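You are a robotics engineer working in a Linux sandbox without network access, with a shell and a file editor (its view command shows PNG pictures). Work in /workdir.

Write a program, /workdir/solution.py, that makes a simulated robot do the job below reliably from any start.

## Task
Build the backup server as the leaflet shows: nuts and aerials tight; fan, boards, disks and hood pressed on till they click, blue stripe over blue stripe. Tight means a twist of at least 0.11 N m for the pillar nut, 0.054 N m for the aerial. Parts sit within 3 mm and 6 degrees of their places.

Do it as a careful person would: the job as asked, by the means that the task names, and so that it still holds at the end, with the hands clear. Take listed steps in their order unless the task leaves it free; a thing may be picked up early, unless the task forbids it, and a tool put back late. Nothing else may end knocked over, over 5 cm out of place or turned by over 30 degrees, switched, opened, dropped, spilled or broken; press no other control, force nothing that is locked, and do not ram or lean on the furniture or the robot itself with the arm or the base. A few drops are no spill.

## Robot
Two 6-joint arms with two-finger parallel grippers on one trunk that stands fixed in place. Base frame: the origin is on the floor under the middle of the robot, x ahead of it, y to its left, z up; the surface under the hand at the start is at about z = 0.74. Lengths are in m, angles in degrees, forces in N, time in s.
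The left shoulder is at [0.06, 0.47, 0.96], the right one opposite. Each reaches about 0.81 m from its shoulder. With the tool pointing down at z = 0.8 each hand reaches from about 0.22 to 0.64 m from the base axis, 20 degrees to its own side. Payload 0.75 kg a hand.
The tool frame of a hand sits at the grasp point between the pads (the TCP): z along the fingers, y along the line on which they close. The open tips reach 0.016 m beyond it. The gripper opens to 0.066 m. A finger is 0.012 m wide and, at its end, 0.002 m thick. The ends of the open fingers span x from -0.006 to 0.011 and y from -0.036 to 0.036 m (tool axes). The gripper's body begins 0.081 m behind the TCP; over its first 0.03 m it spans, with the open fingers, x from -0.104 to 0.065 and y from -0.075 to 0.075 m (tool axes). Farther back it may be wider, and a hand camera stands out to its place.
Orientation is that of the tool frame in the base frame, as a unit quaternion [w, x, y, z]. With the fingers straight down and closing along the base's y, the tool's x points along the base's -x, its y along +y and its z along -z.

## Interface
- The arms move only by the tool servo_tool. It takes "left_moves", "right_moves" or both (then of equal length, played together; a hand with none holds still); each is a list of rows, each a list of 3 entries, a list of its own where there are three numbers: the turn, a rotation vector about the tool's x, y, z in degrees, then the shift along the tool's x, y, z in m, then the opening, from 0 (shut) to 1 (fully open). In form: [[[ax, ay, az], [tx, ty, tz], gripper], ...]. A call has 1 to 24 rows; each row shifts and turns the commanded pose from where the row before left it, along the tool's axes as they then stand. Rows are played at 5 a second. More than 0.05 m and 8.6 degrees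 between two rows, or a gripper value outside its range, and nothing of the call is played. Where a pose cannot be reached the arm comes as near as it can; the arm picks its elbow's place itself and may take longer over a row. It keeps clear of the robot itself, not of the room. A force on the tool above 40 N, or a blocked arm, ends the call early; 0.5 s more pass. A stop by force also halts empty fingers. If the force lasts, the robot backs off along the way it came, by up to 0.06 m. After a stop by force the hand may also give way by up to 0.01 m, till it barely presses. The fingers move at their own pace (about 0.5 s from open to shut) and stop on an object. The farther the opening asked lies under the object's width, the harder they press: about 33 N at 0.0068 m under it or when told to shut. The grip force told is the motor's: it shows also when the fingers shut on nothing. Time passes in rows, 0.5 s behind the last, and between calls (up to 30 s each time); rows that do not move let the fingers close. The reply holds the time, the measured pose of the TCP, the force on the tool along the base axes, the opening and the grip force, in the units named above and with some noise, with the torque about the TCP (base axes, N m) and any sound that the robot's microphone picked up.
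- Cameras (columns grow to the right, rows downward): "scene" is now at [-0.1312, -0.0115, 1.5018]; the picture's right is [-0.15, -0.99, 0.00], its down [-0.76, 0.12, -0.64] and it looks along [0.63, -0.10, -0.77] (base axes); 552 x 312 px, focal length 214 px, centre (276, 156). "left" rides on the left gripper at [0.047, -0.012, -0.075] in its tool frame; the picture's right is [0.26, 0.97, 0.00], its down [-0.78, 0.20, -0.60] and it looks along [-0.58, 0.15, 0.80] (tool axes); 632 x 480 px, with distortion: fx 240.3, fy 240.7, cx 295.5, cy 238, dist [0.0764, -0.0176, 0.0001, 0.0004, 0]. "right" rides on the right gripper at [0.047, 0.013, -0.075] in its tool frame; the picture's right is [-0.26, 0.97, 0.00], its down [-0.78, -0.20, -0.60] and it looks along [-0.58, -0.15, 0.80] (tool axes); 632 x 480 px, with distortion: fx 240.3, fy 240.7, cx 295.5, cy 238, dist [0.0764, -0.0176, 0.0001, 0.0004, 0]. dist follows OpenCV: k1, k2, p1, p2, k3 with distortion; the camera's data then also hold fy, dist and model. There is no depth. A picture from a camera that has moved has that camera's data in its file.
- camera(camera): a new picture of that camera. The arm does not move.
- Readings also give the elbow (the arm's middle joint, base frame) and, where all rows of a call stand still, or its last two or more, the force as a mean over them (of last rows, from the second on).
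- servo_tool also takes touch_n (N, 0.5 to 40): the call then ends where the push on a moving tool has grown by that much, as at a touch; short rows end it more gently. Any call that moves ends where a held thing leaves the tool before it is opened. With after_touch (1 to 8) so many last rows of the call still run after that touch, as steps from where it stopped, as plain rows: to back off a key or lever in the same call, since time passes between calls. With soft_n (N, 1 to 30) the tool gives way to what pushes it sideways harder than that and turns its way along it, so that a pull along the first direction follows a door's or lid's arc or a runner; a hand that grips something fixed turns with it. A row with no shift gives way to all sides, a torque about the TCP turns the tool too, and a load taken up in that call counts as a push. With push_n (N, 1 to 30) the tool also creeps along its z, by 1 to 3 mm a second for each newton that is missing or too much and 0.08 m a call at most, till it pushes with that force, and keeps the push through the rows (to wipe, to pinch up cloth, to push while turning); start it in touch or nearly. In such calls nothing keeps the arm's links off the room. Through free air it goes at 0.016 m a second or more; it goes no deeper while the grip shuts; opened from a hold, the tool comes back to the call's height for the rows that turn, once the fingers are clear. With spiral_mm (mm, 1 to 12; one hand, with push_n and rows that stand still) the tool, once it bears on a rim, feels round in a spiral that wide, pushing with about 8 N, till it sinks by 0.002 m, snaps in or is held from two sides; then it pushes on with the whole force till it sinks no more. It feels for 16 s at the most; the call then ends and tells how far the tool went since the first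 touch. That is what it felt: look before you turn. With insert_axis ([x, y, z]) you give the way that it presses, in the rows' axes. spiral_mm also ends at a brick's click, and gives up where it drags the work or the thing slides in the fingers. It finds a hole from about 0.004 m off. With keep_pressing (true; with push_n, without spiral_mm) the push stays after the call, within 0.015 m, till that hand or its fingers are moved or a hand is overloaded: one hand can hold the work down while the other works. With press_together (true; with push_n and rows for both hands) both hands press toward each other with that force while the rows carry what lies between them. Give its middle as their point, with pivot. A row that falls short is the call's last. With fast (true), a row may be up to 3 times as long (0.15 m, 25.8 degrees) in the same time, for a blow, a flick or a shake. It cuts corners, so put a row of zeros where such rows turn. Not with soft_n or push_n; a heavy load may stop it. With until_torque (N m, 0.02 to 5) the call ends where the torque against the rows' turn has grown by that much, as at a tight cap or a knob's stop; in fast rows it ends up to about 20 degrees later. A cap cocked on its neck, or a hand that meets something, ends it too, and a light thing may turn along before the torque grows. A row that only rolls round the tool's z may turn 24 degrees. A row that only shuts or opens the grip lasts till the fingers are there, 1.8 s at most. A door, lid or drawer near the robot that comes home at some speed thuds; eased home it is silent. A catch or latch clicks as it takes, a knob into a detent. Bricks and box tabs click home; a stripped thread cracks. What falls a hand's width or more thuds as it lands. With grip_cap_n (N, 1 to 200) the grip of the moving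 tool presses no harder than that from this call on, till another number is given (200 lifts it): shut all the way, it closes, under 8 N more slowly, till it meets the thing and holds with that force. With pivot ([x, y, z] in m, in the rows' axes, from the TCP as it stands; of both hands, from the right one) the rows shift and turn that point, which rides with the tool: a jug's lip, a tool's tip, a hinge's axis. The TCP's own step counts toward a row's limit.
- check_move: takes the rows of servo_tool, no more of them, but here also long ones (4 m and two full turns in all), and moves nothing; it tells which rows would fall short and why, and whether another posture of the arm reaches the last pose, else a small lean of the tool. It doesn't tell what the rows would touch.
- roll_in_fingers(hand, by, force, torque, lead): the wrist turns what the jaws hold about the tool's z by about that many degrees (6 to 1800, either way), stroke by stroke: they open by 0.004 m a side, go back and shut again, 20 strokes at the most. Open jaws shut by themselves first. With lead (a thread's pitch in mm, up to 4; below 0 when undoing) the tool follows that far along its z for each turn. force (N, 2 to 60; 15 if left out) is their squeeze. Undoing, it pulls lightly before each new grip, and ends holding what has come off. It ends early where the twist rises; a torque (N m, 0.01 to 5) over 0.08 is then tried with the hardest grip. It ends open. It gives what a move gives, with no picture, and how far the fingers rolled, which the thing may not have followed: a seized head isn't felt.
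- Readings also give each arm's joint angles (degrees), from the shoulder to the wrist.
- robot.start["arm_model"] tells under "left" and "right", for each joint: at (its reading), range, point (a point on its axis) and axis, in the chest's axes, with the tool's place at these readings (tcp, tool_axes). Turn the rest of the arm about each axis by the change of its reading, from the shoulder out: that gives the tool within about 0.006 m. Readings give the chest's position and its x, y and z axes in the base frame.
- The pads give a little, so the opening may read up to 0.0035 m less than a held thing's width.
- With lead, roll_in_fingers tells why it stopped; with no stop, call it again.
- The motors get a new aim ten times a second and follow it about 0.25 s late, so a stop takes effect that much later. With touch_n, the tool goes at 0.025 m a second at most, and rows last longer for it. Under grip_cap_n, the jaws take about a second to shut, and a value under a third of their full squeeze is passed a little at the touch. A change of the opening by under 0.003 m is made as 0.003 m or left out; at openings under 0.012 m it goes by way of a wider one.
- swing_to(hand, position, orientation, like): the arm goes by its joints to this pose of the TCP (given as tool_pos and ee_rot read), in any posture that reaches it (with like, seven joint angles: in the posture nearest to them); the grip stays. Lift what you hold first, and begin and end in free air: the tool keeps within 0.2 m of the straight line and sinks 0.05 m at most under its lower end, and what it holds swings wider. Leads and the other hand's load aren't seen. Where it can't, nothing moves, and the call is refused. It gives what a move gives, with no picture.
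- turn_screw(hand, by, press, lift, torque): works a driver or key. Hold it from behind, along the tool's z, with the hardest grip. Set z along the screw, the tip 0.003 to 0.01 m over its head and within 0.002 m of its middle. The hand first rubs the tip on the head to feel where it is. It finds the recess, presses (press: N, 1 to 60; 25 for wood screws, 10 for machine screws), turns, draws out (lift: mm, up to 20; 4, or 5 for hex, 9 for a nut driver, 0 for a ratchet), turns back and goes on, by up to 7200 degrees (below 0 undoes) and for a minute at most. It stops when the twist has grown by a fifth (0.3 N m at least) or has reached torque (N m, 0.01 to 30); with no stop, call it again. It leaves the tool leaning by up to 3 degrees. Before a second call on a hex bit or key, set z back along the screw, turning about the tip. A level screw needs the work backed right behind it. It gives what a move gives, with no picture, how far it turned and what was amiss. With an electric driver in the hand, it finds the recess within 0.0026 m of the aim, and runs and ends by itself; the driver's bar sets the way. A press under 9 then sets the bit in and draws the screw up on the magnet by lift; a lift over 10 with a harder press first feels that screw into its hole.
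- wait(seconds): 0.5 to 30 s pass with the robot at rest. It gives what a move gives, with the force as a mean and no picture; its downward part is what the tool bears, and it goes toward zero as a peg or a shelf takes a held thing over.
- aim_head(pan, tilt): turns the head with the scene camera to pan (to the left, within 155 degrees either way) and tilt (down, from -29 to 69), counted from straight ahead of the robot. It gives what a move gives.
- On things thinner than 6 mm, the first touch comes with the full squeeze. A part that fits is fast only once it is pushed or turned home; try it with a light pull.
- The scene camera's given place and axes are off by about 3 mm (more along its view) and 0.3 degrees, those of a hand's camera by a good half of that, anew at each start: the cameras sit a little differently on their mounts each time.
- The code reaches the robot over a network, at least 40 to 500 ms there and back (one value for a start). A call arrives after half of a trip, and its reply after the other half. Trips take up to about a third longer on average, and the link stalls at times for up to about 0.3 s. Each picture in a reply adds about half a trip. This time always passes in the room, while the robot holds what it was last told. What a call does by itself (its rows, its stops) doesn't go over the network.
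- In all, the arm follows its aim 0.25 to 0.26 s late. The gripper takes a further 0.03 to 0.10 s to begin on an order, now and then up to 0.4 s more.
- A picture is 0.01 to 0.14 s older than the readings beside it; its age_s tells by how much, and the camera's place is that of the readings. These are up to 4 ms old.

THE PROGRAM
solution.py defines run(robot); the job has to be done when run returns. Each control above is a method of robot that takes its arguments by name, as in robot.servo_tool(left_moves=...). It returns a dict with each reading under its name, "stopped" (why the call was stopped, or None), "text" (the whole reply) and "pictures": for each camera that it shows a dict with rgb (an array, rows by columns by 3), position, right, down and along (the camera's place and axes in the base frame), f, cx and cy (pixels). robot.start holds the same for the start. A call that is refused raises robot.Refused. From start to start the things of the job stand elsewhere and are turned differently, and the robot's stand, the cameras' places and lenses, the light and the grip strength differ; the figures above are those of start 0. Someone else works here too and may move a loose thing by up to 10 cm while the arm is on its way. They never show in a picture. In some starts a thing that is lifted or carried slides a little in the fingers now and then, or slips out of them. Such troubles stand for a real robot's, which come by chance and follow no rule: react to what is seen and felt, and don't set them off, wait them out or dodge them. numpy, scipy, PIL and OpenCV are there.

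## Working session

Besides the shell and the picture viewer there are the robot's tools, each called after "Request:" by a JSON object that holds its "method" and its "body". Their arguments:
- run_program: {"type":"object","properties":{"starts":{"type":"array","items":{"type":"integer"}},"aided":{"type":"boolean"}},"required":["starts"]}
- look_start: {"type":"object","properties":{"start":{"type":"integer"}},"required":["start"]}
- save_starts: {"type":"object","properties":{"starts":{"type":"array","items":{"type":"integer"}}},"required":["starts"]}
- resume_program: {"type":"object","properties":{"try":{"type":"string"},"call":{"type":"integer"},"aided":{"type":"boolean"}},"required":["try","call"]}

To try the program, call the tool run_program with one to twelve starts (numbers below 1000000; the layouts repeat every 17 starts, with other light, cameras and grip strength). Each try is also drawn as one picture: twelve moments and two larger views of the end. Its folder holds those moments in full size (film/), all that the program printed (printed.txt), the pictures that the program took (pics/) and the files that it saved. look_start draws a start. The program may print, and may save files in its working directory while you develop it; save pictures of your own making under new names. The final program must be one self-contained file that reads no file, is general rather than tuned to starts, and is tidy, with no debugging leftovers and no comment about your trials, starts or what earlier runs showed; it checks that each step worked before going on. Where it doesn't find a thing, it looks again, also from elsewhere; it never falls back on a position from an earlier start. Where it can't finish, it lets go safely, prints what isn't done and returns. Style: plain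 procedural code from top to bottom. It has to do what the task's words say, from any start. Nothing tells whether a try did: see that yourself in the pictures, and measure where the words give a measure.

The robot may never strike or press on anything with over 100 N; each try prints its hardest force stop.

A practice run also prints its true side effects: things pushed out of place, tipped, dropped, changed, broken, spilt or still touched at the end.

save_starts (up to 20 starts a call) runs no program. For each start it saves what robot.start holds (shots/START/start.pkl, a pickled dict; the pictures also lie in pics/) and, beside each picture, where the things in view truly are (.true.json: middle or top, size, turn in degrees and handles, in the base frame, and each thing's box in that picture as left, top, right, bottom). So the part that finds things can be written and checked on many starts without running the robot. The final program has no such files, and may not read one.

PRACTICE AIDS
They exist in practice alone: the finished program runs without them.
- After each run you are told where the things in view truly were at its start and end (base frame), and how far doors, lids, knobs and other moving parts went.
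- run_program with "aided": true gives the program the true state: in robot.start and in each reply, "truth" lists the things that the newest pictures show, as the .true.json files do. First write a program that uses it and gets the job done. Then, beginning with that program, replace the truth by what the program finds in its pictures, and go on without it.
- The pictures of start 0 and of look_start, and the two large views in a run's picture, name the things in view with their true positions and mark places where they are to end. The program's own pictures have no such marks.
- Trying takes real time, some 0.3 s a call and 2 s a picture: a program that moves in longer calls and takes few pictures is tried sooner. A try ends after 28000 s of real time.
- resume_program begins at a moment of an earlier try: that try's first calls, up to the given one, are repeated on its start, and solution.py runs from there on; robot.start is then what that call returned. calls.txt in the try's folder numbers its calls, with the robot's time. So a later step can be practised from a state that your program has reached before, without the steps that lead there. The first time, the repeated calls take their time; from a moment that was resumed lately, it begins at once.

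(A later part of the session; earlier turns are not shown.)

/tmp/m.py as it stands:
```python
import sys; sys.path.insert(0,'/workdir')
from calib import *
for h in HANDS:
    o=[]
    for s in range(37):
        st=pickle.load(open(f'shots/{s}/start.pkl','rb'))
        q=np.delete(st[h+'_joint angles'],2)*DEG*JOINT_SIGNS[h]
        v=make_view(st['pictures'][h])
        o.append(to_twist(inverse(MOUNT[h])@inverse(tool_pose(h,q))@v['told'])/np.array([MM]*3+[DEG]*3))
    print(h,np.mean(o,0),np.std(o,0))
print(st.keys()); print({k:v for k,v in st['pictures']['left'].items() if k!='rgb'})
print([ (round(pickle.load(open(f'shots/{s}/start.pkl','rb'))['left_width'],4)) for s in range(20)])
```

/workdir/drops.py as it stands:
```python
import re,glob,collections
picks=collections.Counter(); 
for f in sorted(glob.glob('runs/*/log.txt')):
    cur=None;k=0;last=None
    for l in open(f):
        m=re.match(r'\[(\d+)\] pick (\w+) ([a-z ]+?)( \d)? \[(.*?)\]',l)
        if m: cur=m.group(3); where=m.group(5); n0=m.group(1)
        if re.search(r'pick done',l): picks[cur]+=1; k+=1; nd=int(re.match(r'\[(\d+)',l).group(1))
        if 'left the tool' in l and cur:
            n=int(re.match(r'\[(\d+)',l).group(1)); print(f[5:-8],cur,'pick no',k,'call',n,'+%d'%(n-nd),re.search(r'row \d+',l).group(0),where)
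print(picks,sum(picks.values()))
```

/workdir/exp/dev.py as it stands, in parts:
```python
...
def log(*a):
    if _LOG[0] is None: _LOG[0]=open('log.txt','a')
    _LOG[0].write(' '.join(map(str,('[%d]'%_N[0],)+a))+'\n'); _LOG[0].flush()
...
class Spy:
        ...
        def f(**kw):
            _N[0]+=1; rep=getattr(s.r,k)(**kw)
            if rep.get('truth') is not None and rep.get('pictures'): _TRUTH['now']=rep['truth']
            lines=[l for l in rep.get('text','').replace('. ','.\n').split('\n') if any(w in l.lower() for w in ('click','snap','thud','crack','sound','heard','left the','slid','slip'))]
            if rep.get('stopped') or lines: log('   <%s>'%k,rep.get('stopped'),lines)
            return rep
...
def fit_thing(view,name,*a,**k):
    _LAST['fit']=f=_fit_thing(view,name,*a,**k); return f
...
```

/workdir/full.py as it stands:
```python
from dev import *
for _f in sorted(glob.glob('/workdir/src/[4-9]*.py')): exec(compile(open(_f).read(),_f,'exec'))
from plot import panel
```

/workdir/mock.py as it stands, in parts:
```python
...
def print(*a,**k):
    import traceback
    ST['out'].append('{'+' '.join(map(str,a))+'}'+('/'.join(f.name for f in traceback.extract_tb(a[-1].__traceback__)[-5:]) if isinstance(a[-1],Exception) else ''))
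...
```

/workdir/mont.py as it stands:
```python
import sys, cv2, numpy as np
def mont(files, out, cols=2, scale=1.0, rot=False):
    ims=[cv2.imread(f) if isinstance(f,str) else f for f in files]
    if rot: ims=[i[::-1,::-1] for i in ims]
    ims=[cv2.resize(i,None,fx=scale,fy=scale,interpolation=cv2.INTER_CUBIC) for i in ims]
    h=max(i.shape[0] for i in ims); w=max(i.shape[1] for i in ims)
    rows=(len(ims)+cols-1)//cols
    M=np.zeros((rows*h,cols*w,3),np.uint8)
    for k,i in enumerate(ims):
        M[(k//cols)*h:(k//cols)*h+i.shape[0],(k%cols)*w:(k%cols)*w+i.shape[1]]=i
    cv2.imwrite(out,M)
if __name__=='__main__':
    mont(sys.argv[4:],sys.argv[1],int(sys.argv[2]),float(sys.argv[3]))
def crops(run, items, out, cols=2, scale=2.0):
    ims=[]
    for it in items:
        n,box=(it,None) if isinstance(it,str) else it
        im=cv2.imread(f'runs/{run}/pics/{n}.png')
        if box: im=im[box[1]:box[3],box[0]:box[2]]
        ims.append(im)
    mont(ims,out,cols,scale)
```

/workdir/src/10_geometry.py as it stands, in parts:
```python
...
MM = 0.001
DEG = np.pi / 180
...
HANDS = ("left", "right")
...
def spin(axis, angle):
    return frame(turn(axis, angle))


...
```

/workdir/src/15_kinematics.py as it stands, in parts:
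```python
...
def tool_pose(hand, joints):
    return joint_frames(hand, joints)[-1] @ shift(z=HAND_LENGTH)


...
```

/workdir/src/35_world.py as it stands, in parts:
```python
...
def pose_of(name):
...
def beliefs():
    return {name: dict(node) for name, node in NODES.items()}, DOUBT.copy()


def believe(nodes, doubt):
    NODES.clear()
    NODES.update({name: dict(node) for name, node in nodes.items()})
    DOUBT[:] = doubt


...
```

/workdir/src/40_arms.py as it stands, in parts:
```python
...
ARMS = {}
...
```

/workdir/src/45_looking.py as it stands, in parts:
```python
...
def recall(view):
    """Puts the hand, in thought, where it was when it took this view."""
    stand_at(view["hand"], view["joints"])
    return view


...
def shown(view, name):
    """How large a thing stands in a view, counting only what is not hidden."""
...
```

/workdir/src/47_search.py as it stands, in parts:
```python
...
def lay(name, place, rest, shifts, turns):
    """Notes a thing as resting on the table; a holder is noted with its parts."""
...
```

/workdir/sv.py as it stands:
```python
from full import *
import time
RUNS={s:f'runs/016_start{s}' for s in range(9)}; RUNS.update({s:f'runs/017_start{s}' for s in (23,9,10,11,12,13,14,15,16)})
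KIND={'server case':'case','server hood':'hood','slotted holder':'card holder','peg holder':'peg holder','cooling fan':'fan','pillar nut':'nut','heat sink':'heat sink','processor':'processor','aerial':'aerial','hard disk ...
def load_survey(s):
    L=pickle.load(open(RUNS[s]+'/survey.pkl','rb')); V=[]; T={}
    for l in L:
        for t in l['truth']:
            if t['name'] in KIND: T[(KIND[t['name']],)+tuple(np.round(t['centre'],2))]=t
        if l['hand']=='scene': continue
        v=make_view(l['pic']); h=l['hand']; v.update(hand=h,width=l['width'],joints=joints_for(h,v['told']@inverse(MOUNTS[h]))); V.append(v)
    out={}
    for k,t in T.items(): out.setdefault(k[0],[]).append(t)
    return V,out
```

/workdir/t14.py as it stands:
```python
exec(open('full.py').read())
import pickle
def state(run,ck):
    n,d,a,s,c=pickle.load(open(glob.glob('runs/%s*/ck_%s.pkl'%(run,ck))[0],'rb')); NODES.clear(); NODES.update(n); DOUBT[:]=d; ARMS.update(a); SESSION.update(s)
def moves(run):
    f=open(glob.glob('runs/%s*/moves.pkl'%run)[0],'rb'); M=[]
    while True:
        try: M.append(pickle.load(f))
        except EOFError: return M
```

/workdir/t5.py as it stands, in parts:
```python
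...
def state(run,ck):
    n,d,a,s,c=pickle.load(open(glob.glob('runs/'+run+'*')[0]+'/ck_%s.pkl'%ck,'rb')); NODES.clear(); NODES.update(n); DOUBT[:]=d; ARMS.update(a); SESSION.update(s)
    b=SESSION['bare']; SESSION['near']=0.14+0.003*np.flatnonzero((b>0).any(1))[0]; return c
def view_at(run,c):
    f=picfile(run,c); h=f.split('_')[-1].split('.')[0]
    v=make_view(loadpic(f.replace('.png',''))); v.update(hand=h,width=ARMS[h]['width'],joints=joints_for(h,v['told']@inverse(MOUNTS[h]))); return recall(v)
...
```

```bash
cd /workdir && grep -n "hood" runs/068_start170/log.txt | cut -c1-160 | head -30; ls runs/068_start170/pics | head -12; cat m.py; cat t_search.py | head -60
```

```text
569:[778] next_hop hood . .
571:[778] pick right hood [ 460 -216  740  178    0] lean 0 w 14 at [ 0.  0. 96.]
572:[786]    see hood True share 0.34 n 549 surprise 1.2 [-0.   0.5  0.1  0.4  0.   0. ]
573:[786]    see hood False share 0.34 n 547 surprise 0.3 [-0.   0.1  0.   0.   0.   0. ]
574:[788]    see hood True share 0.35 n 530 surprise 1.3 [ 0.5  0.1  0.  -0.  -0.1  0. ]
575:[788]    see hood False share 0.35 n 529 surprise 0.3 [ 0.1  0.  -0.  -0.  -0.   0. ]
577:[794]    see hood False share 0.20 n 492 surprise 1.5 [-1.2 -0.2  0.3  0.   0.3 -0.2]
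578:[794]    see hood False share 0.21 n 493 surprise 0.8 [-2.1  0.4  0.9  0.3  0.2 -0.2]
579:[794]      held hood [-1.1 -0.   0.3 -0.  -0.3  0. ] true [0.461, -0.218, 0.822] yaw -2.0 tilt 0 est-true [-2.  3. -1.]
581:[797]    see hood False share 0.25 n 494 surprise 1.6 [-1.1 -0.3  0.1 -0.   0.2 -0.2]
582:[797]    see hood False share 0.25 n 493 surprise 1.3 [-1.1 -0.3  0.1 -0.   0.2 -0.2]
583:[797]      held hood [-1.1 -0.   0.3 -0.  -0.3  0. ] true [0.312, 0.037, 0.844] yaw -3.0 tilt 0 est-true [-4.  0. -1.]
586:[802]    see hood True share 0.53 n 292 surprise 1.9 [ 0.4 -0.1  1.9  0.8  0.3 -0. ]
587:[805]    WATCH hood [ 3.2  0.2 40.7  0.3 -0.1 -0.3] -> [ 2.3  1.9 38.8  1.3  0.2 -0.3]
588:[807]    see hood False share 0.24 n 493 surprise 2.5 [-1.2 -0.9 -1.1 -0.4 -0.1 -0.1]
589:[807]    see hood False share 0.24 n 492 surprise 1.8 [-1.3 -0.9 -1.1 -0.4 -0.1 -0.1]
590:[807]      held hood [-1.8 -0.1 -0.9 -0.5  0.   0. ] true [0.315, 0.036, 0.821] yaw -3.0 tilt 1 est-true [-5.  1.  0.]
603:[823]    see hood False share 0.31 n 538 surprise 2.3 [-0.  -1.1 -0.8  0.5  0.  -0. ]
604:[823]    see hood False share 0.31 n 536 surprise 1.5 [-0.  -1.1 -0.8  0.5  0.  -0.1]
605:[823]    see hood False share 0.31 n 537 surprise 1.4 [-0.  -1.1 -0.8  0.5  0.  -0.1]
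607:[823] PRINT Setback with the hood: the case is not where it was
612:[854] pick left hood [311  38 750 178   0] lean 0 w 14 at [ 0.  0. 96.]
613:[858]    see hood True share 0.45 n 402 surprise 1.5 [-0.4  0.7 -0.1  0.5 -0.1  0.1]
614:[858]    see hood False share 0.45 n 409 surprise 0.3 [-0.  0.  0.  0. -0.  0.]
615:[860]    see hood True share 0.46 n 423 surprise 0.8 [ 0.2  0.2 -0.1 -0.  -0.1 -0. ]
616:[860]    see hood False share 0.45 n 426 surprise 0.2 [ 0.  0. -0. -0. -0. -0.]
626:[873] PRINT Setback with the hood: the hood does not go home
629:[874] next_hop hood . .
633:[876] PRINT Setback with the hood: the left hand met something
636:[877] next_hop hood . .
000_left.json
000_left.png
000_right.json
000_right.png
000_scene.json
000_scene.png
010_left.json
010_left.png
013_left.json
013_left.png
017_left.json
017_left.png
import sys,cv2,glob
from mont import mont
# usage: m.py run cols scale n[:x0,y0,x1,y1] ...   (n = call number; prefix r for raw picture)
run,cols,sc=sys.argv[1],int(sys.argv[2]),float(sys.argv[3]); ims=[]; box=None
run=glob.glob('runs/'+run+'*')[0]
def raw(n):
    P=sorted(glob.glob(run+'/pics/*.png'),key=lambda f:int(f.split('/')[-1].split('_')[0])); C=[int(l.split()[0].strip(':.')) for l in open(run+'/calls.txt') if 'camera' in l]
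    return P[len(P)-len(C)+C.index(n)]
for a in sys.argv[4:]:
    n,*b=a.split(':')
    if b: box=[int(v) for v in b[0].split(',')] if b[0] else None
    if n[0]=='r':
        im=cv2.resize(cv2.imread(raw(int(n[1:]))),None,fx=2,fy=2,interpolation=cv2.INTER_CUBIC)
    else: im=cv2.imread(run+'/see_%04d.jpg'%int(n))
    if box: im=im[2*box[1]:2*box[3],2*box[0]:2*box[2]]
    im=cv2.resize(im,None,fx=sc/2,fy=sc/2,interpolation=cv2.INTER_AREA if sc<2 else cv2.INTER_CUBIC); cv2.putText(im,n,(5,20),0,0.6,(0,255,255),2); ims.append(im)
mont(ims,'v/a.png',cols)
from sv import *
def err(name,P,T):
    k=kind_of(name); c=apply(P,(shape_of(name)['low']+shape_of(name)['high'])/2)
    t=min(T[k],key=lambda t:norm(t['centre'][:2]-c[:2])); sym={'fan':90,'heat sink':180,'nut':360}.get(k,360)
    dy=(heading(P)/DEG-t['yaw']+sym/2)%sym-sym/2 if k!='nut' else np.arccos(P[2,2])/DEG-t['tilt']
    return '%d,%d,%d/%d'%(*np.round((c-t['centre'])*1000,0),round(dy))
def survey_offline(s):
    SESSION.update(origins={},misses=[]); [ARMS.setdefault(h,dict(width=0.066)) for h in HANDS]
    V,T=load_survey(s); note_hands()
    calibrate(V)
    N=('case','hood','card holder','peg holder','fan','heat sink','nut 1','nut 2')
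    ok=[search(name,V,rests_of(name)[:1]) for name in N]
    think_again(V)
    return V,T,N,ok
if __name__=='__main__':
  ims=[]
  for s in map(int,sys.argv[1:]):
    t0=time.time(); V,T,N,ok=survey_offline(s)
    print(s,' '.join(n[:4]+':'+(err(n,pose_of(n),T) if o else 'MISSING') for n,o in zip(N,ok)),round(time.time()-t0),flush=True)
    if all(ok):
        map_the_table(V); pickle.dump((NODES,DOUBT,dict(SESSION)),open(f'/tmp/world{s}.pkl','wb'))
```

```bash
cd /workdir && cat > t18.py <<'E'
from t5 import *
def survey_views(run):
    d=glob.glob('runs/'+run+'*')[0]; C=[int(l.split()[0].strip(':.')) for l in open(d+'/calls.txt') if 'camera' in l]
    c=state(run,'survey'); return [view_at(run,k) for k in C if k<=c]
def flip_scores(V,name='hood'):
    B=beliefs(); P=pose_of(name); out=[]
    for v in V:
        row=['%.1f'%shown(v,name)]
        for t in (0,180):
            lay(name,P@spin(Z,t*DEG),np.eye(4),2,2); f=fit_thing(recall(v),name); row.append('%.2f/%d'%(f['share'],len(f['edges']['points'])) if f else '-'); believe(*B)
        out.append(' '.join(row))
    return out
if __name__=='__main__':
    for run in sys.argv[1:]:
        V=survey_views(run); print(run,' | '.join(flip_scores(V)))
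E
python3 t18.py 068_start170 068_start164 068_start165 068_start168 068_start169 068_start171 068_start172 068_start173 068_start174 068_start175 068_start176 068_start177; python3 m.py 068_start170 2 1 r22 r25 r28 786; cat src/30_vision.py | sed -n 1,230p
```

```text
068_start170 0.0 - - | 0.1 0.84/147 0.82/154 | 0.0 - - | 0.0 - - | 1.2 0.77/230 0.78/239 | 1.0 0.69/310 0.72/306 | 1.5 0.79/225 0.90/403 | 0.0 0.93/13 0.93/13 | 0.0 - - | 0.3 0.66/146 0.71/144 | 0.0 - - | 1.5 0.40/443 0.62/362 | 1.3 0.54/454 0.79/470 | 1.7 0.72/274 0.78/267
068_start164 0.0 - - | 0.2 0.70/175 0.68/178 | 0.0 0.93/24 0.93/23 | 0.0 - - | 1.2 0.64/229 0.61/219 | 1.2 0.67/298 0.65/298 | 1.5 0.72/473 0.44/256
068_start165 0.1 0.70/87 0.68/84 | 1.0 0.77/327 0.73/276 | 0.0 0.96/39 0.96/40 | 0.0 - - | 2.2 0.68/266 0.62/263 | 1.8 0.70/265 0.59/293 | 1.3 0.77/446 0.56/257
068_start168 0.0 0.86/85 0.93/74 | 0.1 0.85/108 0.44/209 | 0.0 - - | 0.0 - - | 1.1 0.66/211 0.62/201 | 0.4 0.69/137 0.59/157 | 2.0 0.59/270 0.47/314
068_start169 0.0 0.93/26 0.93/26 | 0.4 0.75/365 0.67/299 | 0.0 - - | 0.0 - - | 2.4 0.65/289 0.61/286 | 1.5 0.67/204 0.61/200 | 1.6 0.70/444 0.46/239
068_start171 0.0 - - | 0.0 0.90/67 0.90/65 | 0.0 - - | 0.0 - - | 0.5 0.74/179 0.76/166 | 0.6 0.71/240 0.69/249 | 2.2 0.74/488 0.67/412
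068_start172 0.0 0.83/22 0.83/21 | 0.2 0.84/131 0.70/155 | 0.0 0.91/36 0.89/39 | 0.0 - - | 1.8 0.80/255 0.75/257 | 0.3 0.72/129 0.60/150 | 1.9 0.66/279 0.50/353
068_start173 0.0 0.90/47 0.91/46 | 0.0 0.85/91 0.59/128 | 0.0 - - | 0.0 - - | 1.5 0.76/233 0.70/228 | 0.5 0.73/201 0.60/225 | 2.2 0.73/297 0.61/337
068_start174 0.0 0.66/75 0.67/69 | 0.4 0.76/178 0.51/267 | 0.0 0.93/46 0.93/47 | 0.0 - - | 2.1 0.64/277 0.60/268 | 0.9 0.69/172 0.38/296 | 2.3 0.67/319 0.56/330
068_start175 0.0 - - | 0.0 0.85/64 0.84/64 | 0.0 - - | 0.0 - - | 0.7 0.68/201 0.64/193 | 0.1 0.76/116 0.69/127 | 1.5 0.64/276 0.45/366
068_start176 0.0 0.79/28 0.80/28 | 0.2 0.74/324 0.67/224 | 0.0 - - | 0.0 - - | 2.2 0.68/245 0.62/245 | 1.3 0.65/369 0.62/345 | 1.7 0.74/414 0.53/299
068_start177 0.0 - - | 0.0 0.86/75 0.85/74 | 0.0 - - | 0.0 - - | 0.6 0.71/203 0.72/189 | 0.4 0.69/201 0.65/210 | 2.1 0.68/395 0.60/395


# ---------------------------------------------------------------- pictures

# Shadows change brightness but not colour, so a change of colour counts for more.
COLOUR_FIRST = (1.8 * np.eye(3) - 1.1 / 3).astype(np.float32)


def make_view(picture):
    image = cv2.GaussianBlur(picture["rgb"].astype(np.float32), (0, 0), 0.6)
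    axes = Rotation.from_matrix(np.array([picture["right"], picture["down"], picture["along"]]).T).as_matrix()
    return dict(rgb=picture["rgb"], image=image, told=frame(axes, picture["position"]),
                focal=np.array([picture["f"], picture.get("fy", picture["f"])]),
                centre=np.array([picture["cx"], picture["cy"]]), dist=np.array(picture.get("dist", [0.0] * 5), float),
                gain=np.percentile(image[::4, ::4].reshape(-1, 3), 88, axis=0) / LOOKS["table"][0])


def project(view, points):
    """Pixels of points that are given in the camera's frame."""
    k1, k2, p1, p2, k3 = view["dist"]
    depth = np.maximum(points[..., 2], 1e-3)
    x, y = points[..., 0] / depth, points[..., 1] / depth
    r2 = np.minimum(x * x + y * y, 3.5)
    scale = 1 + r2 * (k1 + r2 * (k2 + r2 * k3))
    return np.stack([x * scale + 2 * p1 * x * y + p2 * (r2 + 2 * x * x),
                     y * scale + 2 * p2 * x * y + p1 * (r2 + 2 * y * y)], -1) * view["focal"] + view["centre"]


def in_picture(view, pixels, margin=3):
    rows, columns = view["image"].shape[:2]
    return ((pixels >= margin) & (pixels < np.array([columns, rows]) - 1 - margin)).all(-1)


def sample(image, pixels):
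    pixels = np.clip(pixels, -1e4, 1e4).astype(np.float32)
    return cv2.remap(image, pixels[..., 0], pixels[..., 1], cv2.INTER_LINEAR, borderMode=cv2.BORDER_REPLICATE)


def cast(rays, bodies, up):
    """What rays from the camera meet first: depth, colour and how far that may stray.

    bodies: (shape, pose in the camera's frame). up: the vertical in the camera's frame.
    """
    depth = np.full(len(rays), np.inf)
    colour = np.tile(np.array(LOOKS["table"][0], float), (len(rays), 1))
    stray = np.full(len(rays), float(LOOKS["table"][2]))
    for shape, pose in bodies:
        eye = inverse(pose)[:3, 3]
        ways = rays @ pose[:3, :3]
        ways[np.abs(ways) < 1e-9] = 1e-9
        a, b = (shape["low"] - eye) / ways, (shape["high"] - eye) / ways
        near = np.flatnonzero(np.maximum(np.minimum(a, b).max(1), 0) < np.maximum(a, b).min(1))
        if not len(near):
            continue
        normals = shape["planes"][:, :3].astype(np.float32)
        facing = ways[near].astype(np.float32) @ normals.T
        facing[np.abs(facing) < 1e-9] = 1e-9
        reach = -(normals @ eye + shape["planes"][:, 3]).astype(np.float32) / facing
        entries = np.where(facing < 0, reach, -np.inf)
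        enter = np.maximum.reduceat(entries, shape["first"], axis=1)
        leave = np.minimum.reduceat(np.where(facing > 0, reach, np.inf), shape["first"], axis=1)
        enter[(enter > leave) | (enter < 0)] = np.inf
        solid, hit = enter.argmin(1), enter.min(1)
        first = hit < depth[near]
        face = (entries[first] == hit[first, None]).argmax(1)
        level = np.clip(normals[face] @ (up @ pose[:3, :3]), 0, 1)[:, None]
        looks = shape["looks"][solid[first]]
        depth[near[first]] = hit[first]
        colour[near[first]] = looks[:, :3] * level + looks[:, 3:6] * (1 - level)
        stray[near[first]] = looks[:, 6]
    return depth, colour, stray


def visible_edges(view, shape, pose, bodies, up, spacing=4.0, most=500):
    """Edge points of a shape that the picture should show, with the change of colour across each."""
    points, steps, owner = [shape["points"]], [shape["steps"]], [shape["owner"]]
    for i, solid in enumerate(shape["solids"]):
        if solid["seen"] and solid["taper"] is not None:
            outline = rod_outline(solid, inverse(pose)[:3, 3])
            points, steps, owner = points + [outline[0]], steps + [outline[1]], owner + [np.full(len(outline[0]), i)]
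    points, steps, owner = np.vstack(points), np.vstack(steps), np.concatenate(owner)
    seen = apply(pose, points)
    pixels = project(view, seen)
    length = norm(project(view, apply(pose, points + steps)) - pixels)
    length *= in_picture(view, pixels) & (seen[:, 2] > 0.015)
    density = shape["seen"][owner]
    share = np.minimum(length / max(spacing, length @ density / (5 * most)), 1) * density
    keep = np.flatnonzero(np.diff(np.floor(np.cumsum(share)), prepend=0) > 0)
    rays = seen[keep] / seen[keep, 2:]
    clear = cast(rays, bodies, up)[0] > seen[keep, 2] - 0.4 * MM
    keep, rays = keep[clear], rays[clear]
    way = steps[keep] @ pose[:3, :3].T
    way = unit(way - rays * way[:, 2:])
    aside = np.c_[-way[:, 1], way[:, 0], np.zeros(len(way))] / view["focal"][0]
    depth, colour, stray = (v.reshape(4, len(keep), *v.shape[1:]) for v in
                            cast(np.vstack([rays + aside * d for d in (-0.6, 0.6, -2, 2)]), bodies, up))
    sharp, wide, stray = colour[1] - colour[0], colour[3] - colour[2], np.hypot(stray[0], stray[1])
    change = (sharp + wide) / 2
    good = (norm(sharp) > 22) & (norm(change) > 22) & ((sharp * wide).sum(1) > 0.3 * norm(sharp) ** 2)
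    good &= depth[:2].min(0) > seen[keep, 2] * 0.96
    good &= depth[2:].min(0) > seen[keep, 2] * 0.85
    keep = keep[good]
    return dict(points=points[keep], steps=steps[keep], owner=owner[keep], change=change[good] * view["gain"],
                signed=norm(change[good]) > 1.9 * stray[good])


def edge_pixels(view, edges, pose):
    pixels = project(view, apply(pose, edges["points"]))
    way = unit(project(view, apply(pose, edges["points"] + 0.2 * edges["steps"])) - pixels)
    return pixels, np.c_[-way[:, 1], way[:, 0]]


def edge_answer(edges, slope):
    """How well colour slopes (edge, trial, rgb) agree with the change expected at each edge; 1 is in full."""
    change, slope = edges["change"] @ COLOUR_FIRST, slope @ COLOUR_FIRST
    size = norm(change)[:, None]
    along = np.einsum("etc,ec->et", slope, change) / size
    along = np.where(edges["signed"][:, None], along, np.abs(along))
    return np.maximum(along, 0) ** 2 / (norm(slope) + 1e-6) / (0.075 * size + 4)


def find_edges(view, edges, pose, reach):
    """Adds to `edges` the best few places across each at which the picture shows such a change."""
    pixels, normals = edge_pixels(view, edges, pose)
    offsets = np.arange(-reach - 1, reach + 1.01, 0.5)
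    line = pixels[:, None] + offsets[:, None] * normals[:, None]
    way = np.c_[normals[:, 1], -normals[:, 0]][:, None]
    profile = sum(sample(view["image"], line + way * d) for d in (-1.0, 0.0, 1.0)) / 3
    answer = edge_answer(edges, profile[:, 2:] - profile[:, :-2])
    left, middle, right = answer[:, :-2], answer[:, 1:-1], answer[:, 2:]
    peaks = np.where((middle > left) & (middle >= right) & (middle > 0.25), middle, 0)
    places = offsets[2:-2] + 0.25 * (left - right) / np.minimum(left + right - 2 * middle, -1e-6)
    best = np.argsort(-peaks, axis=1)[:, :4]
    strength = np.take_along_axis(peaks, best, 1)
    edges.update(pixels=pixels, normals=normals, places=np.take_along_axis(places, best, 1),
                 strength=np.tanh(strength) * np.sqrt(strength / (strength[:, :1] + 1e-9)))


def edge_misfit(view, edges, pose, width):
    """Each edge's distance to its likeliest match, its weight, and how a twist of the shape changes that distance."""
    seen = apply(pose, edges["points"])
    pixels = project(view, seen)
    gaps = edges["places"] - ((pixels - edges["pixels"]) * edges["normals"]).sum(1)[:, None]
    weights = edges["strength"] / (1 + (gaps / width) ** 2) ** 2
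    best = weights.argmax(1)[:, None]
    slope = np.stack([((project(view, seen + axis * 1e-5) - pixels) * edges["normals"]).sum(1) / 1e-5
                      for axis in pose[:3, :3].T], 1)
    return (np.take_along_axis(gaps, best, 1)[:, 0], np.take_along_axis(weights, best, 1)[:, 0],
            np.c_[slope, np.cross(edges["points"], slope)])


def slopes(view):
    """Colour slopes along the columns and the rows, smoothed for a coarse search."""
    if "slopes" not in view:
        smooth = cv2.GaussianBlur(view["image"], (0, 0), 0.9)
        view["slopes"] = [cv2.Sobel(smooth, cv2.CV_32F, dx, 1 - dx, scale=0.18) for dx in (1, 0)]
    return view["slopes"]


def score_poses(view, edges, poses, most=130):
    """For each pose of the shape, the share of its edges that the picture bears out."""
    edges = {key: value[::max(1, len(value) // most)] for key, value in edges.items()}
    scores = []
    for batch in np.array_split(np.asarray(poses, np.float32), len(poses) // 1500 + 1):
        seen = np.einsum("tij,ej->eti", batch[:, :3, :3], edges["points"], optimize=True) + batch[:, :3, 3]
        pixels = project(view, seen)
        way = np.einsum("tij,ej->eti", batch[:, :3, :3], edges["steps"], optimize=True)
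        way = unit(way[..., :2] - seen[..., :2] * way[..., 2:] / seen[..., 2:])
        across, down = (sample(slope, pixels) for slope in slopes(view))
        answer = edge_answer(edges, down * way[..., :1] - across * way[..., 1:])
        scores.append((np.tanh(answer) * in_picture(view, pixels)).mean(0))
    return np.concatenate(scores)


def moved_poses(pose, twists):
    steps = np.tile(np.eye(4), (len(twists), 1, 1))
    steps[:, :3, :3] = Rotation.from_rotvec(twists[:, 3:]).as_matrix()
    steps[:, :3, 3] = twists[:, :3]
    return pose @ steps


def likely_twists(view, edges, pose, doubt, count=4):
    """Tries a grid over the three ways in which the doubt moves the edges most, and gives the best few twists."""
    values, vectors = np.linalg.eigh(doubt)
    root = vectors * np.sqrt(np.maximum(values, 0))
    pixels, normals = edge_pixels(view, edges, pose)
    effect = np.stack([((project(view, apply(pose @ from_twist(way * 0.01), edges["points"])) - pixels) * normals).sum(1)
                       for way in root.T], 1) * 100
    sizes, ways = np.linalg.svd(effect / np.sqrt(len(effect)), full_matrices=False)[1:]
    pitch = max(1.3, (np.prod(np.maximum(6 * sizes[:3], 1.3)) / 9000) ** (1 / 3))
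    axes = [np.arange(-int(3 * size / pitch), int(3 * size / pitch) + 1) * pitch for size in sizes[:3]]
    grid = np.stack(np.meshgrid(*axes), -1).reshape(-1, 3)
    grid = grid[norm(grid / sizes[:3]) <= 3.01]
    twists = (grid / sizes[:3]) @ ways[:3] @ root.T
    scores = score_poses(view, edges, moved_poses(pose, twists)) - 0.004 * norm(grid / sizes[:3]) ** 2
    best = []
    while len(best) < count and scores.max() > (0.8 * top if best else -1):
        i = scores.argmax()
        top = top if best else scores[i]
        best.append(twists[i])
        scores[norm(grid - grid[i]) < 2.2 * pitch] = -1
    return best


def settle_twist(view, edges, pose, twist, trust, reach):
    """Pulls the shape's edges onto the picture's. Gives the twist, what the picture says about it, and the share found."""
    find_edges(view, edges, pose @ from_twist(twist), reach)
    worth = min(1.0, 150 / len(edges["points"])) / 0.7 ** 2
    for width in [w for w in (4, 3, 2, 1.5, 1.2, 1, 1) if w < reach]:
        gaps, weights, slope = edge_misfit(view, edges, pose @ from_twist(twist), width)
        told = slope.T @ (slope * weights[:, None]) * worth
        twist = twist + np.linalg.solve(told + trust, slope.T @ (weights * gaps) * worth - trust @ twist)
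    return twist, told, weights.mean()


def fit_shape(view, shape, pose, doubt, bodies, up):
    """Finds a shape near `pose` (camera frame), with `doubt` the covariance of the twist that takes it to the truth."""
    edges = visible_edges(view, shape, pose, bodies + [(shape, pose)], up, spacing=3.0)
    if len(edges["points"]) < 12:
        return None
    trust = np.linalg.inv(doubt)
    trials = [settle_twist(view, dict(edges), pose, twist, trust, 5) for twist in likely_twists(view, edges, pose, doubt)]
    twist = max(trials, key=lambda t: t[2] - 0.003 * t[0] @ trust @ t[0])[0]
    found = pose @ from_twist(twist)
    edges = visible_edges(view, shape, found, bodies + [(shape, found)], up, spacing=3.0)
    if len(edges["points"]) < 12:
        return None
    twist, told, share = settle_twist(view, edges, pose, twist, trust, 3)
    return dict(twist=twist, told=told, trust=trust, share=share, edges=edges, pose=pose @ from_twist(twist),
                surprise=np.sqrt(twist @ trust @ twist))Traceback (most recent call last):
  File "/workdir/m.py", line 13, in <module>
    im=cv2.resize(cv2.imread(raw(int(n[1:]))),None,fx=2,fy=2,interpolation=cv2.INTER_CUBIC)
                             ~~~^^^^^^^^^^^^
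  File "/workdir/m.py", line 8, in raw
    return P[len(P)-len(C)+C.index(n)]
                           ~~~~~~~^^^
ValueError: 22 is not in list
```

View /workdir/v/a.png

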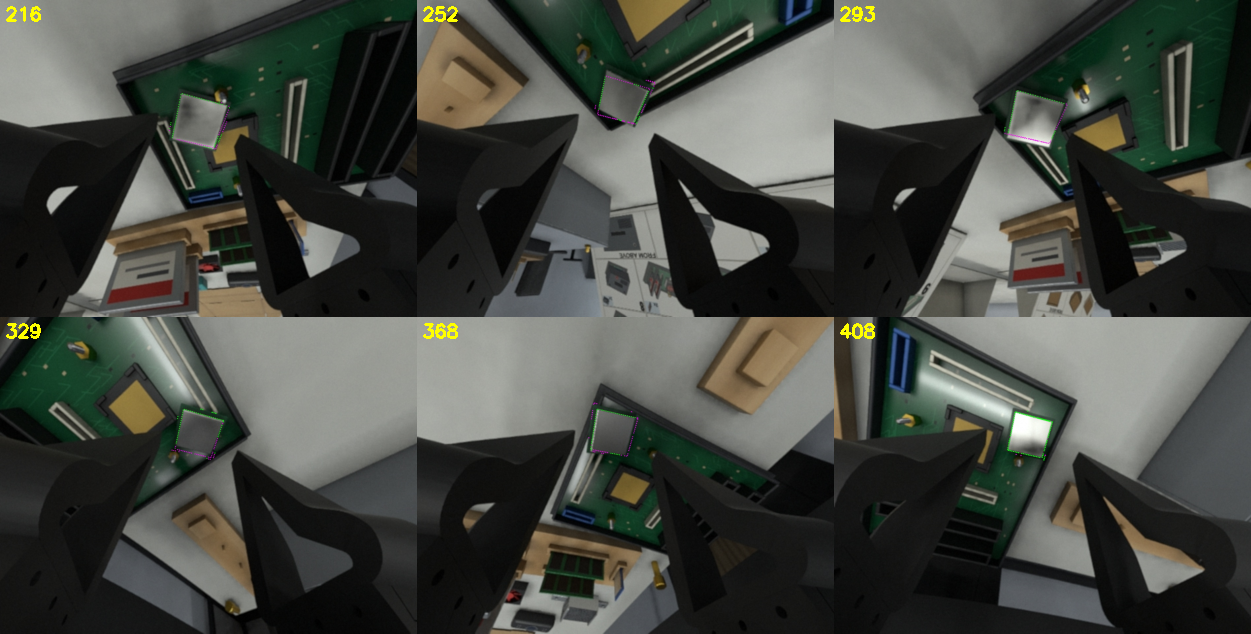

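```bash
cd /workdir && cat > t19.py <<'E'
from t18 import *
import re
for run in sorted(glob.glob('runs/06[378]_*')):
    run=run[5:]
    try: c=state(run,'done_disk_2')
    except Exception: continue
    L=open('runs/%s/log.txt'%run).read().split('\n'); C=[]
    for l in L:
        m=re.match(r'\[(\d+)\]\s+see hood',l)
        if m and int(m[1])>c and int(m[1]) not in C: C.append(int(m[1]))
    for h in HANDS: ARMS[h]['width']=0.026
    print(run,' | '.join(flip_scores([view_at(run,k) for k in C[:2]])),flush=True)
E
python3 t19.py
```

```text
063_start144 2.6 0.51/314 0.26/577 | 3.0 0.53/351 0.24/726
063_start147 1.3 0.75/645 0.45/272 | 1.1 0.70/737 0.41/334
063_start148 0.9 0.82/254 0.30/624 | 1.1 0.74/232 0.28/596
063_start149 2.0 0.72/309 0.32/667 | 1.9 0.49/386 0.24/791
063_start150 0.9 0.75/702 0.47/324 | 1.1 0.74/664 0.46/308
063_start151 2.0 0.72/308 0.31/674 | 1.9 0.70/303 0.28/712
063_start152 1.7 0.60/512 0.23/502 | 1.8 0.64/508 0.27/366
063_start154 0.9 0.75/246 0.27/622 | 1.1 0.69/224 0.25/584
063_start155 2.5 0.71/281 0.35/544 | 2.9 0.61/349 0.29/713
067_start156 1.6 0.63/290 0.25/670 | 1.5 0.60/274 0.22/678
067_start157 2.0 0.61/272 0.30/533 | 2.9 0.51/331 0.24/688
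067_start158 1.6 0.76/299 0.32/665 | 1.5 0.68/290 0.21/694
067_start159 1.2 0.66/359 0.26/586 | 0.5 0.60/305 0.26/588
067_start160 2.5 0.69/329 0.34/576 | 2.5 0.61/336 0.27/730
067_start161 2.5 0.53/275 0.26/531 | 2.9 0.49/389 0.24/760
067_start162 1.2 0.87/687 0.69/335 | 1.1 0.83/728 0.63/341
067_start163 1.2 0.62/374 0.26/663 | 1.4 0.53/322 0.24/651
067_start166 2.4 0.68/324 0.34/605 | 2.8 0.65/418 0.33/793
067_start167 0.9 0.81/627 0.53/251 | 1.1 0.80/589 0.56/234
068_start164 1.3 0.73/726 0.45/322 | 1.1 0.80/644 0.50/248
068_start165 1.7 0.54/441 0.21/507 | 1.6 0.59/520 0.28/376
068_start168 1.6 0.69/272 0.27/645 | 1.4 0.75/258 0.27/670
068_start169 2.0 0.65/308 0.30/663 | 1.9 0.67/300 0.27/703
068_start170 1.3 0.34/545 0.86/251 | 1.1 0.34/521 0.88/207
068_start172 2.5 0.66/283 0.32/566 | 2.8 0.50/334 0.27/708
068_start173 2.0 0.73/342 0.33/675 | 1.9 0.60/408 0.28/803
068_start174 2.0 0.66/274 0.33/533 | 2.9 0.58/415 0.30/766
068_start175 1.2 0.76/289 0.31/640 | 1.1 0.69/339 0.29/743
068_start176 1.5 0.65/394 0.25/629 | 1.0 0.56/326 0.24/624
068_start177 2.0 0.71/362 0.35/703 | 1.9 0.60/407 0.28/816
```

```bash
cd /workdir && sed -n 676,686p runs/068_start171/calls.txt; python3 - <<'E'
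exec(open('t14.py').read())
np.set_printoptions(precision=0,suppress=True,linewidth=200)
for m in moves('068_start171'):
    if 676<=m['n']<=686: print(m['n'],m['by'],tool_pose('left',m['q0'])[:3,3]/MM,tool_pose('left',m['goal'])[:3,3]/MM,tool_pose('left',m['got'])[:3,3]/MM,m['goal']/DEG)
E
grep -n "^\[68[0-5]\]" runs/068_start171/log.txt | cut -c1-300; python3 drops.py | tail -40; cat src/35_world.py
```

```text
676 1203.2 s servo_tool
677 1205.3 s servo_tool
678 1206.9 s servo_tool
679 1208.2 s servo_tool
680 1209.5 s servo_tool
681 1216.5 s servo_tool
682 1222.0 s servo_tool
683 1224.4 s servo_tool
684 1225.3 s swing_to
685 1226.5 s servo_tool
686 1228.0 s servo_tool
679 settle [326. 114. 835.] [330. 115. 837.] [329. 115. 836.] [-53.  28.  94.   2.  58. 122.]
680 settle [329. 115. 836.] [330. 115. 837.] [330. 115. 837.] [-53.  28.  94.   2.  58. 122.]
501:[680] square_up left
502:[683]    <servo_tool> stopped in row 9 (left hand): the held thing left the tool; the commanded pose is now the measured one ['stopped in row 9 (left hand): the held thing left the tool; the commanded pose is now the measured one']
503:[684] lose disk 1
504:[684] PRINT Setback with the disk 1: the disk 1 is not where it was
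505:[684] CHECKPOINT setback2 call 684
506:[684] step_back
042_start3 heat sink pick no 8 call 247 +3 row 4 320 403 740 180   0
043_start2 case pick no 5 call 178 +7 row 5 562  53 740  -1   0
043_start5 case pick no 3 call 80 +3 row 4 574 -16 740 -62   0
045_start1 heat sink pick no 6 call 196 +3 row 4 332 365 740   0   0
045_start5 case pick no 3 call 78 +3 row 8 574 -23 740 -66   0
048_start57 processor pick no 5 call 115 +1 row 5 224 -20 761 -94   0
050_start63 nut pick no 9 call 294 +1 row 6  271  111  740 -120    0
050_start63 aerial pick no 23 call 845 +17 row 9  316 -144  755  -55    0
054_start79 nut pick no 8 call 291 +3 row 6 226 209 744 -27  81
054_start80 disk pick no 14 call 536 +1 row 8 504 368 753 -78   0
057_start77 hood pick no 17 call 684 +3 row 6  473 -176  740  175    0
057_start87 processor pick no 5 call 144 +3 row 8 358 -26 761 -88   0
057_start88 hood pick no 18 call 764 +1 row 6  545 -183  740   -4    0
057_start89 nut pick no 6 call 170 +3 row 5 299  -5 740  90   0
058_start107 case pick no 3 call 95 +3 row 8 572 -22 740 -66   0
058_start108 nut pick no 3 call 93 +1 row 8 305  25 744 -98  81
058_start90 case pick no 3 call 100 +5 row 8 571 -20 740 -65   0
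058_start90 processor pick no 5 call 179 +3 row 6  419 -109  761  -96    0
058_start96 hood pick no 16 call 620 +3 row 4  482 -187  740   -1    0
060_start132 nut pick no 2 call 63 +1 row 8 437  46 744 175  82
060_start132 hood pick no 18 call 721 +1 row 8  520 -131  740    6    0
060_start134 hood pick no 15 call 836 +3 row 4  550 -192  740    5    0
060_start142 processor pick no 5 call 144 +3 row 18 224 -20 761 -94   0
063_start145 memory pick no 14 call 1168 +598 row 19 336 240 754 -97   0
063_start146 nut pick no 6 call 162 +3 row 5  205 -226  744  114   80
063_start147 nut pick no 9 call 345 +1 row 6 226 209 744 -28  80
063_start148 hood pick no 16 call 653 +1 row 6 473 -68 740   7   0
063_start153 processor pick no 6 call 177 +4 row 7 441 -79 740  45   0
064_start153 processor pick no 1 call 244 +1 row 3 363   4 760 -30  15
065_start141 nut pick no 1 call 388 +1 row 8 388   3 775   3 114
067_start157 heat sink pick no 5 call 132 +1 row 8 319 390 740   0   0
067_start157 heat sink pick no 6 call 173 +1 row 8  315  390  740 -179    0
068_start169 nut pick no 9 call 317 +1 row 5  260   99  740 -135    0
068_start171 heat sink pick no 1 call 51 +8 row 6 392  10 740  85   0
068_start171 disk pick no 16 call 683 +23 row 9 581 249 753 -95   0
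068_start174 hood pick no 15 call 645 +1 row 8  541 -124  740    0    0
068_start175 case pick no 3 call 101 +5 row 9 571 -20 740 -65   0
068_start177 heat sink pick no 1 call 44 +4 row 16  339   58  740 -141    0
068_start177 nut pick no 7 call 360 +1 row 8  413 -335  744  138   82
Counter({'nut': 454, 'aerial': 294, 'case': 258, 'heat sink': 192, 'disk': 192, 'memory': 178, 'fan': 169, 'processor': 152, 'hood': 100, 'wireless card': 91, 'peg holder': 4}) 2084


# ---------------------------------------------------------------- what is known of the room

# Hands, cameras and things hang in one tree of frames. One Kalman filter holds the doubt about all of them,
# and about the offsets of the joints, by which a hand truly lies some degrees from where it is read.

MOUNTS = {"left": from_twist(np.array([0.04705, -0.01249, -0.07465, -0.54422, -0.41868, 1.26413])),
          "right": from_twist(np.array([0.04719, 0.01224, -0.07577, -0.44837, -0.58196, 1.75971]))}
STATES = [hand + part for hand in HANDS for part in ("", " joints", " camera")] + list(THINGS)
SLOT = {name: slice(6 * i, 6 * i + 6) for i, name in enumerate(STATES)}
DOUBT = np.zeros((6 * len(STATES), 6 * len(STATES)))
NODES = {}


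def spread(shifts, turns):
    """The covariance of a twist, from its deviations in mm and degrees."""
    return np.diag(np.r_[np.ones(3) * shifts * MM, np.ones(3) * turns * DEG] ** 2)


def spread_about(centre, shifts, turns):
    """The same, where the deviations are given along and about the axes of the frame `centre`."""
    return adjoint(centre) @ spread(shifts, turns) @ adjoint(centre).T


WOBBLE = spread(0.9, 0.3)
MOUNT_DOUBT = spread((1.2, 1.2, 2.3), 0.22)
OFFSETS_DOUBT = np.diag((np.array([1.2, 0.5, 0.5, 2.5, 2.0, 2.5]) * DEG) ** 2)


def note(name, parent, pose, doubt):
    """Starts afresh with a thing that lies at `pose` in its parent's frame."""
    NODES[name] = dict(parent=parent, pose=pose)
    DOUBT[SLOT[name]] = DOUBT[:, SLOT[name]] = 0
    loosen(name, doubt)


def loosen(name, doubt):
    DOUBT[SLOT[name], SLOT[name]] += doubt


def pose_of(name):
    if name is None:
        return np.eye(4)
    node = NODES[name]
    if name in HANDS:
        return tool_pose(name, node["joints"] + node["offsets"]) @ node["pose"]
    return pose_of(node["parent"]) @ node["pose"]


def between(base, name):
    return inverse(pose_of(base)) @ pose_of(name)


def sway(name):
    """How the filter's states move a frame, as a twist in that frame."""
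    slope = np.zeros((6, len(DOUBT)))
    if name is None:
        return slope
    node = NODES[name]
    if name in HANDS:
        slope[:, SLOT[name + " joints"]] = np.kron(np.eye(2), pose_of(name)[:3, :3].T) @ jacobian(name, node["joints"] + node["offsets"])
    else:
        slope = adjoint(inverse(node["pose"])) @ sway(node["parent"])
    slope[:, SLOT[name]] += np.eye(6)
    return slope


def sway_between(base, name):
    return sway(name) - adjoint(between(name, base)) @ sway(base)


def doubt_between(base, name):
    slope = sway_between(base, name)
    return slope @ DOUBT @ slope.T


def learn(base, name, told, pull):
    """Takes in a measure of one frame from another: its information matrix, and that times the twist measured."""
    slope = sway_between(base, name)
    gain = DOUBT @ slope.T @ np.linalg.inv(np.eye(6) + told @ slope @ DOUBT @ slope.T)
    change = gain @ pull
    DOUBT[:] -= gain @ told @ slope @ DOUBT
    DOUBT[:] = (DOUBT + DOUBT.T) / 2
    for key, node in NODES.items():
        node["pose"] = node["pose"] @ from_twist(change[SLOT[key]])
    for hand in HANDS:
        NODES[hand]["offsets"] = NODES[hand]["offsets"] + change[SLOT[hand + " joints"]]


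def insist(base, name, pose, doubt):
    """Takes in that a thing lies at `pose` in the frame of `base`, give or take `doubt`."""
    told = np.linalg.inv(doubt)
    learn(base, name, told, told @ to_twist(between(name, base) @ pose))


def attach(name, parent):
    """From now on the thing moves with this parent."""
    change = np.eye(len(DOUBT))
    change[SLOT[name]] = sway_between(parent, name)
    DOUBT[:] = change @ DOUBT @ change.T
    NODES[name].update(pose=between(parent, name), parent=parent)


def reframe(name, offset):
    """Moves a thing's frame by this offset, with its doubt."""
    change = np.eye(len(DOUBT))
    change[SLOT[name], SLOT[name]] = adjoint(inverse(offset))
    DOUBT[:] = change @ DOUBT @ change.T
    NODES[name]["pose"] = NODES[name]["pose"] @ offset


def rides_on(name, base):
    return name == base or (name in NODES and rides_on(NODES[name]["parent"], base))


def root_of(name):
    """The thing that this one rides on and that itself stands on the table or is in a hand."""
    parent = NODES[name]["parent"]
    return root_of(parent) if parent in THINGS else name


def in_place(name):
    return name in NODES and NODES[name]["parent"] == SEATS[name][0]


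def held_by(hand):
    return next((name for name in THINGS if name in NODES and NODES[name]["parent"] == hand), None)


def holder_of(name):
    return next((hand for hand in HANDS if held_by(hand) == name), None)


def other(hand):
    return HANDS[1 - HANDS.index(hand)]


def stand_at(hand, joints):
    """Notes new joint readings. The farther the hand has gone, the less its small stray is still the same."""
    node = NODES[hand]
    gone = norm(to_twist(inverse(tool_pose(hand, node["joints"])) @ tool_pose(hand, joints)) * (1, 1, 1, 0.12, 0.12, 0.12))
    kept = np.exp(-(gone / 0.2) ** 1.5)
    DOUBT[SLOT[hand]] *= kept
    DOUBT[:, SLOT[hand]] *= kept
    loosen(hand, (1 - kept ** 2) * WOBBLE)
    node.update(joints=joints, pose=from_twist(kept * to_twist(node["pose"])))


def readings_for(hand, pose, pivot=np.zeros(3)):
    """The joint readings at which the hand truly has this pose (or these poses)."""
    return joints_for(hand, within_reach(hand, pose @ inverse(NODES[hand]["pose"]), pivot)) - NODES[hand]["offsets"]


def beliefs():
    return {name: dict(node) for name, node in NODES.items()}, DOUBT.copy()


def believe(nodes, doubt):
    NODES.clear()
    NODES.update({name: dict(node) for name, node in nodes.items()})
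    DOUBT[:] = doubt


def note_hands():
    NODES.clear()
    for hand in HANDS:
        note(hand, None, np.eye(4), WOBBLE)
        note(hand + " camera", hand, MOUNTS[hand], MOUNT_DOUBT)
        NODES[hand].update(joints=np.zeros(6), offsets=np.zeros(6))
        DOUBT[SLOT[hand + " joints"]] = DOUBT[:, SLOT[hand + " joints"]] = 0
        loosen(hand + " joints", OFFSETS_DOUBT)
```

```bash
cd /workdir; wc -l src/*; cat /tmp/a.txt | cut -c1-4 | sort | uniq -c; ps aux | grep python | head
```

```text
    81 src/10_geometry.py
    60 src/15_kinematics.py
   125 src/20_shapes.py
   119 src/25_parts.py
   230 src/30_vision.py
   172 src/35_world.py
   198 src/40_arms.py
   126 src/42_room.py
   170 src/45_looking.py
   461 src/47_search.py
   199 src/50_grips.py
   113 src/55_case.py
   166 src/60_handling.py
    94 src/65_ways.py
   315 src/70_fitting.py
    70 src/80_job.py
  2699 total
     62 ok  
agent    18959  0.0  0.1   5260  4224 ?        S    19:55   0:00 sh -c python3 mock2.py "nut 1,nut 2,fan" 4 23 0 1 2 3 4 5 7 8 9 10 11 12 13 14 15 16 > /tmp/a.txt 2>&1
agent    19490  0.0  0.0   4320  2676 ?        S    20:21   0:00 grep python
```

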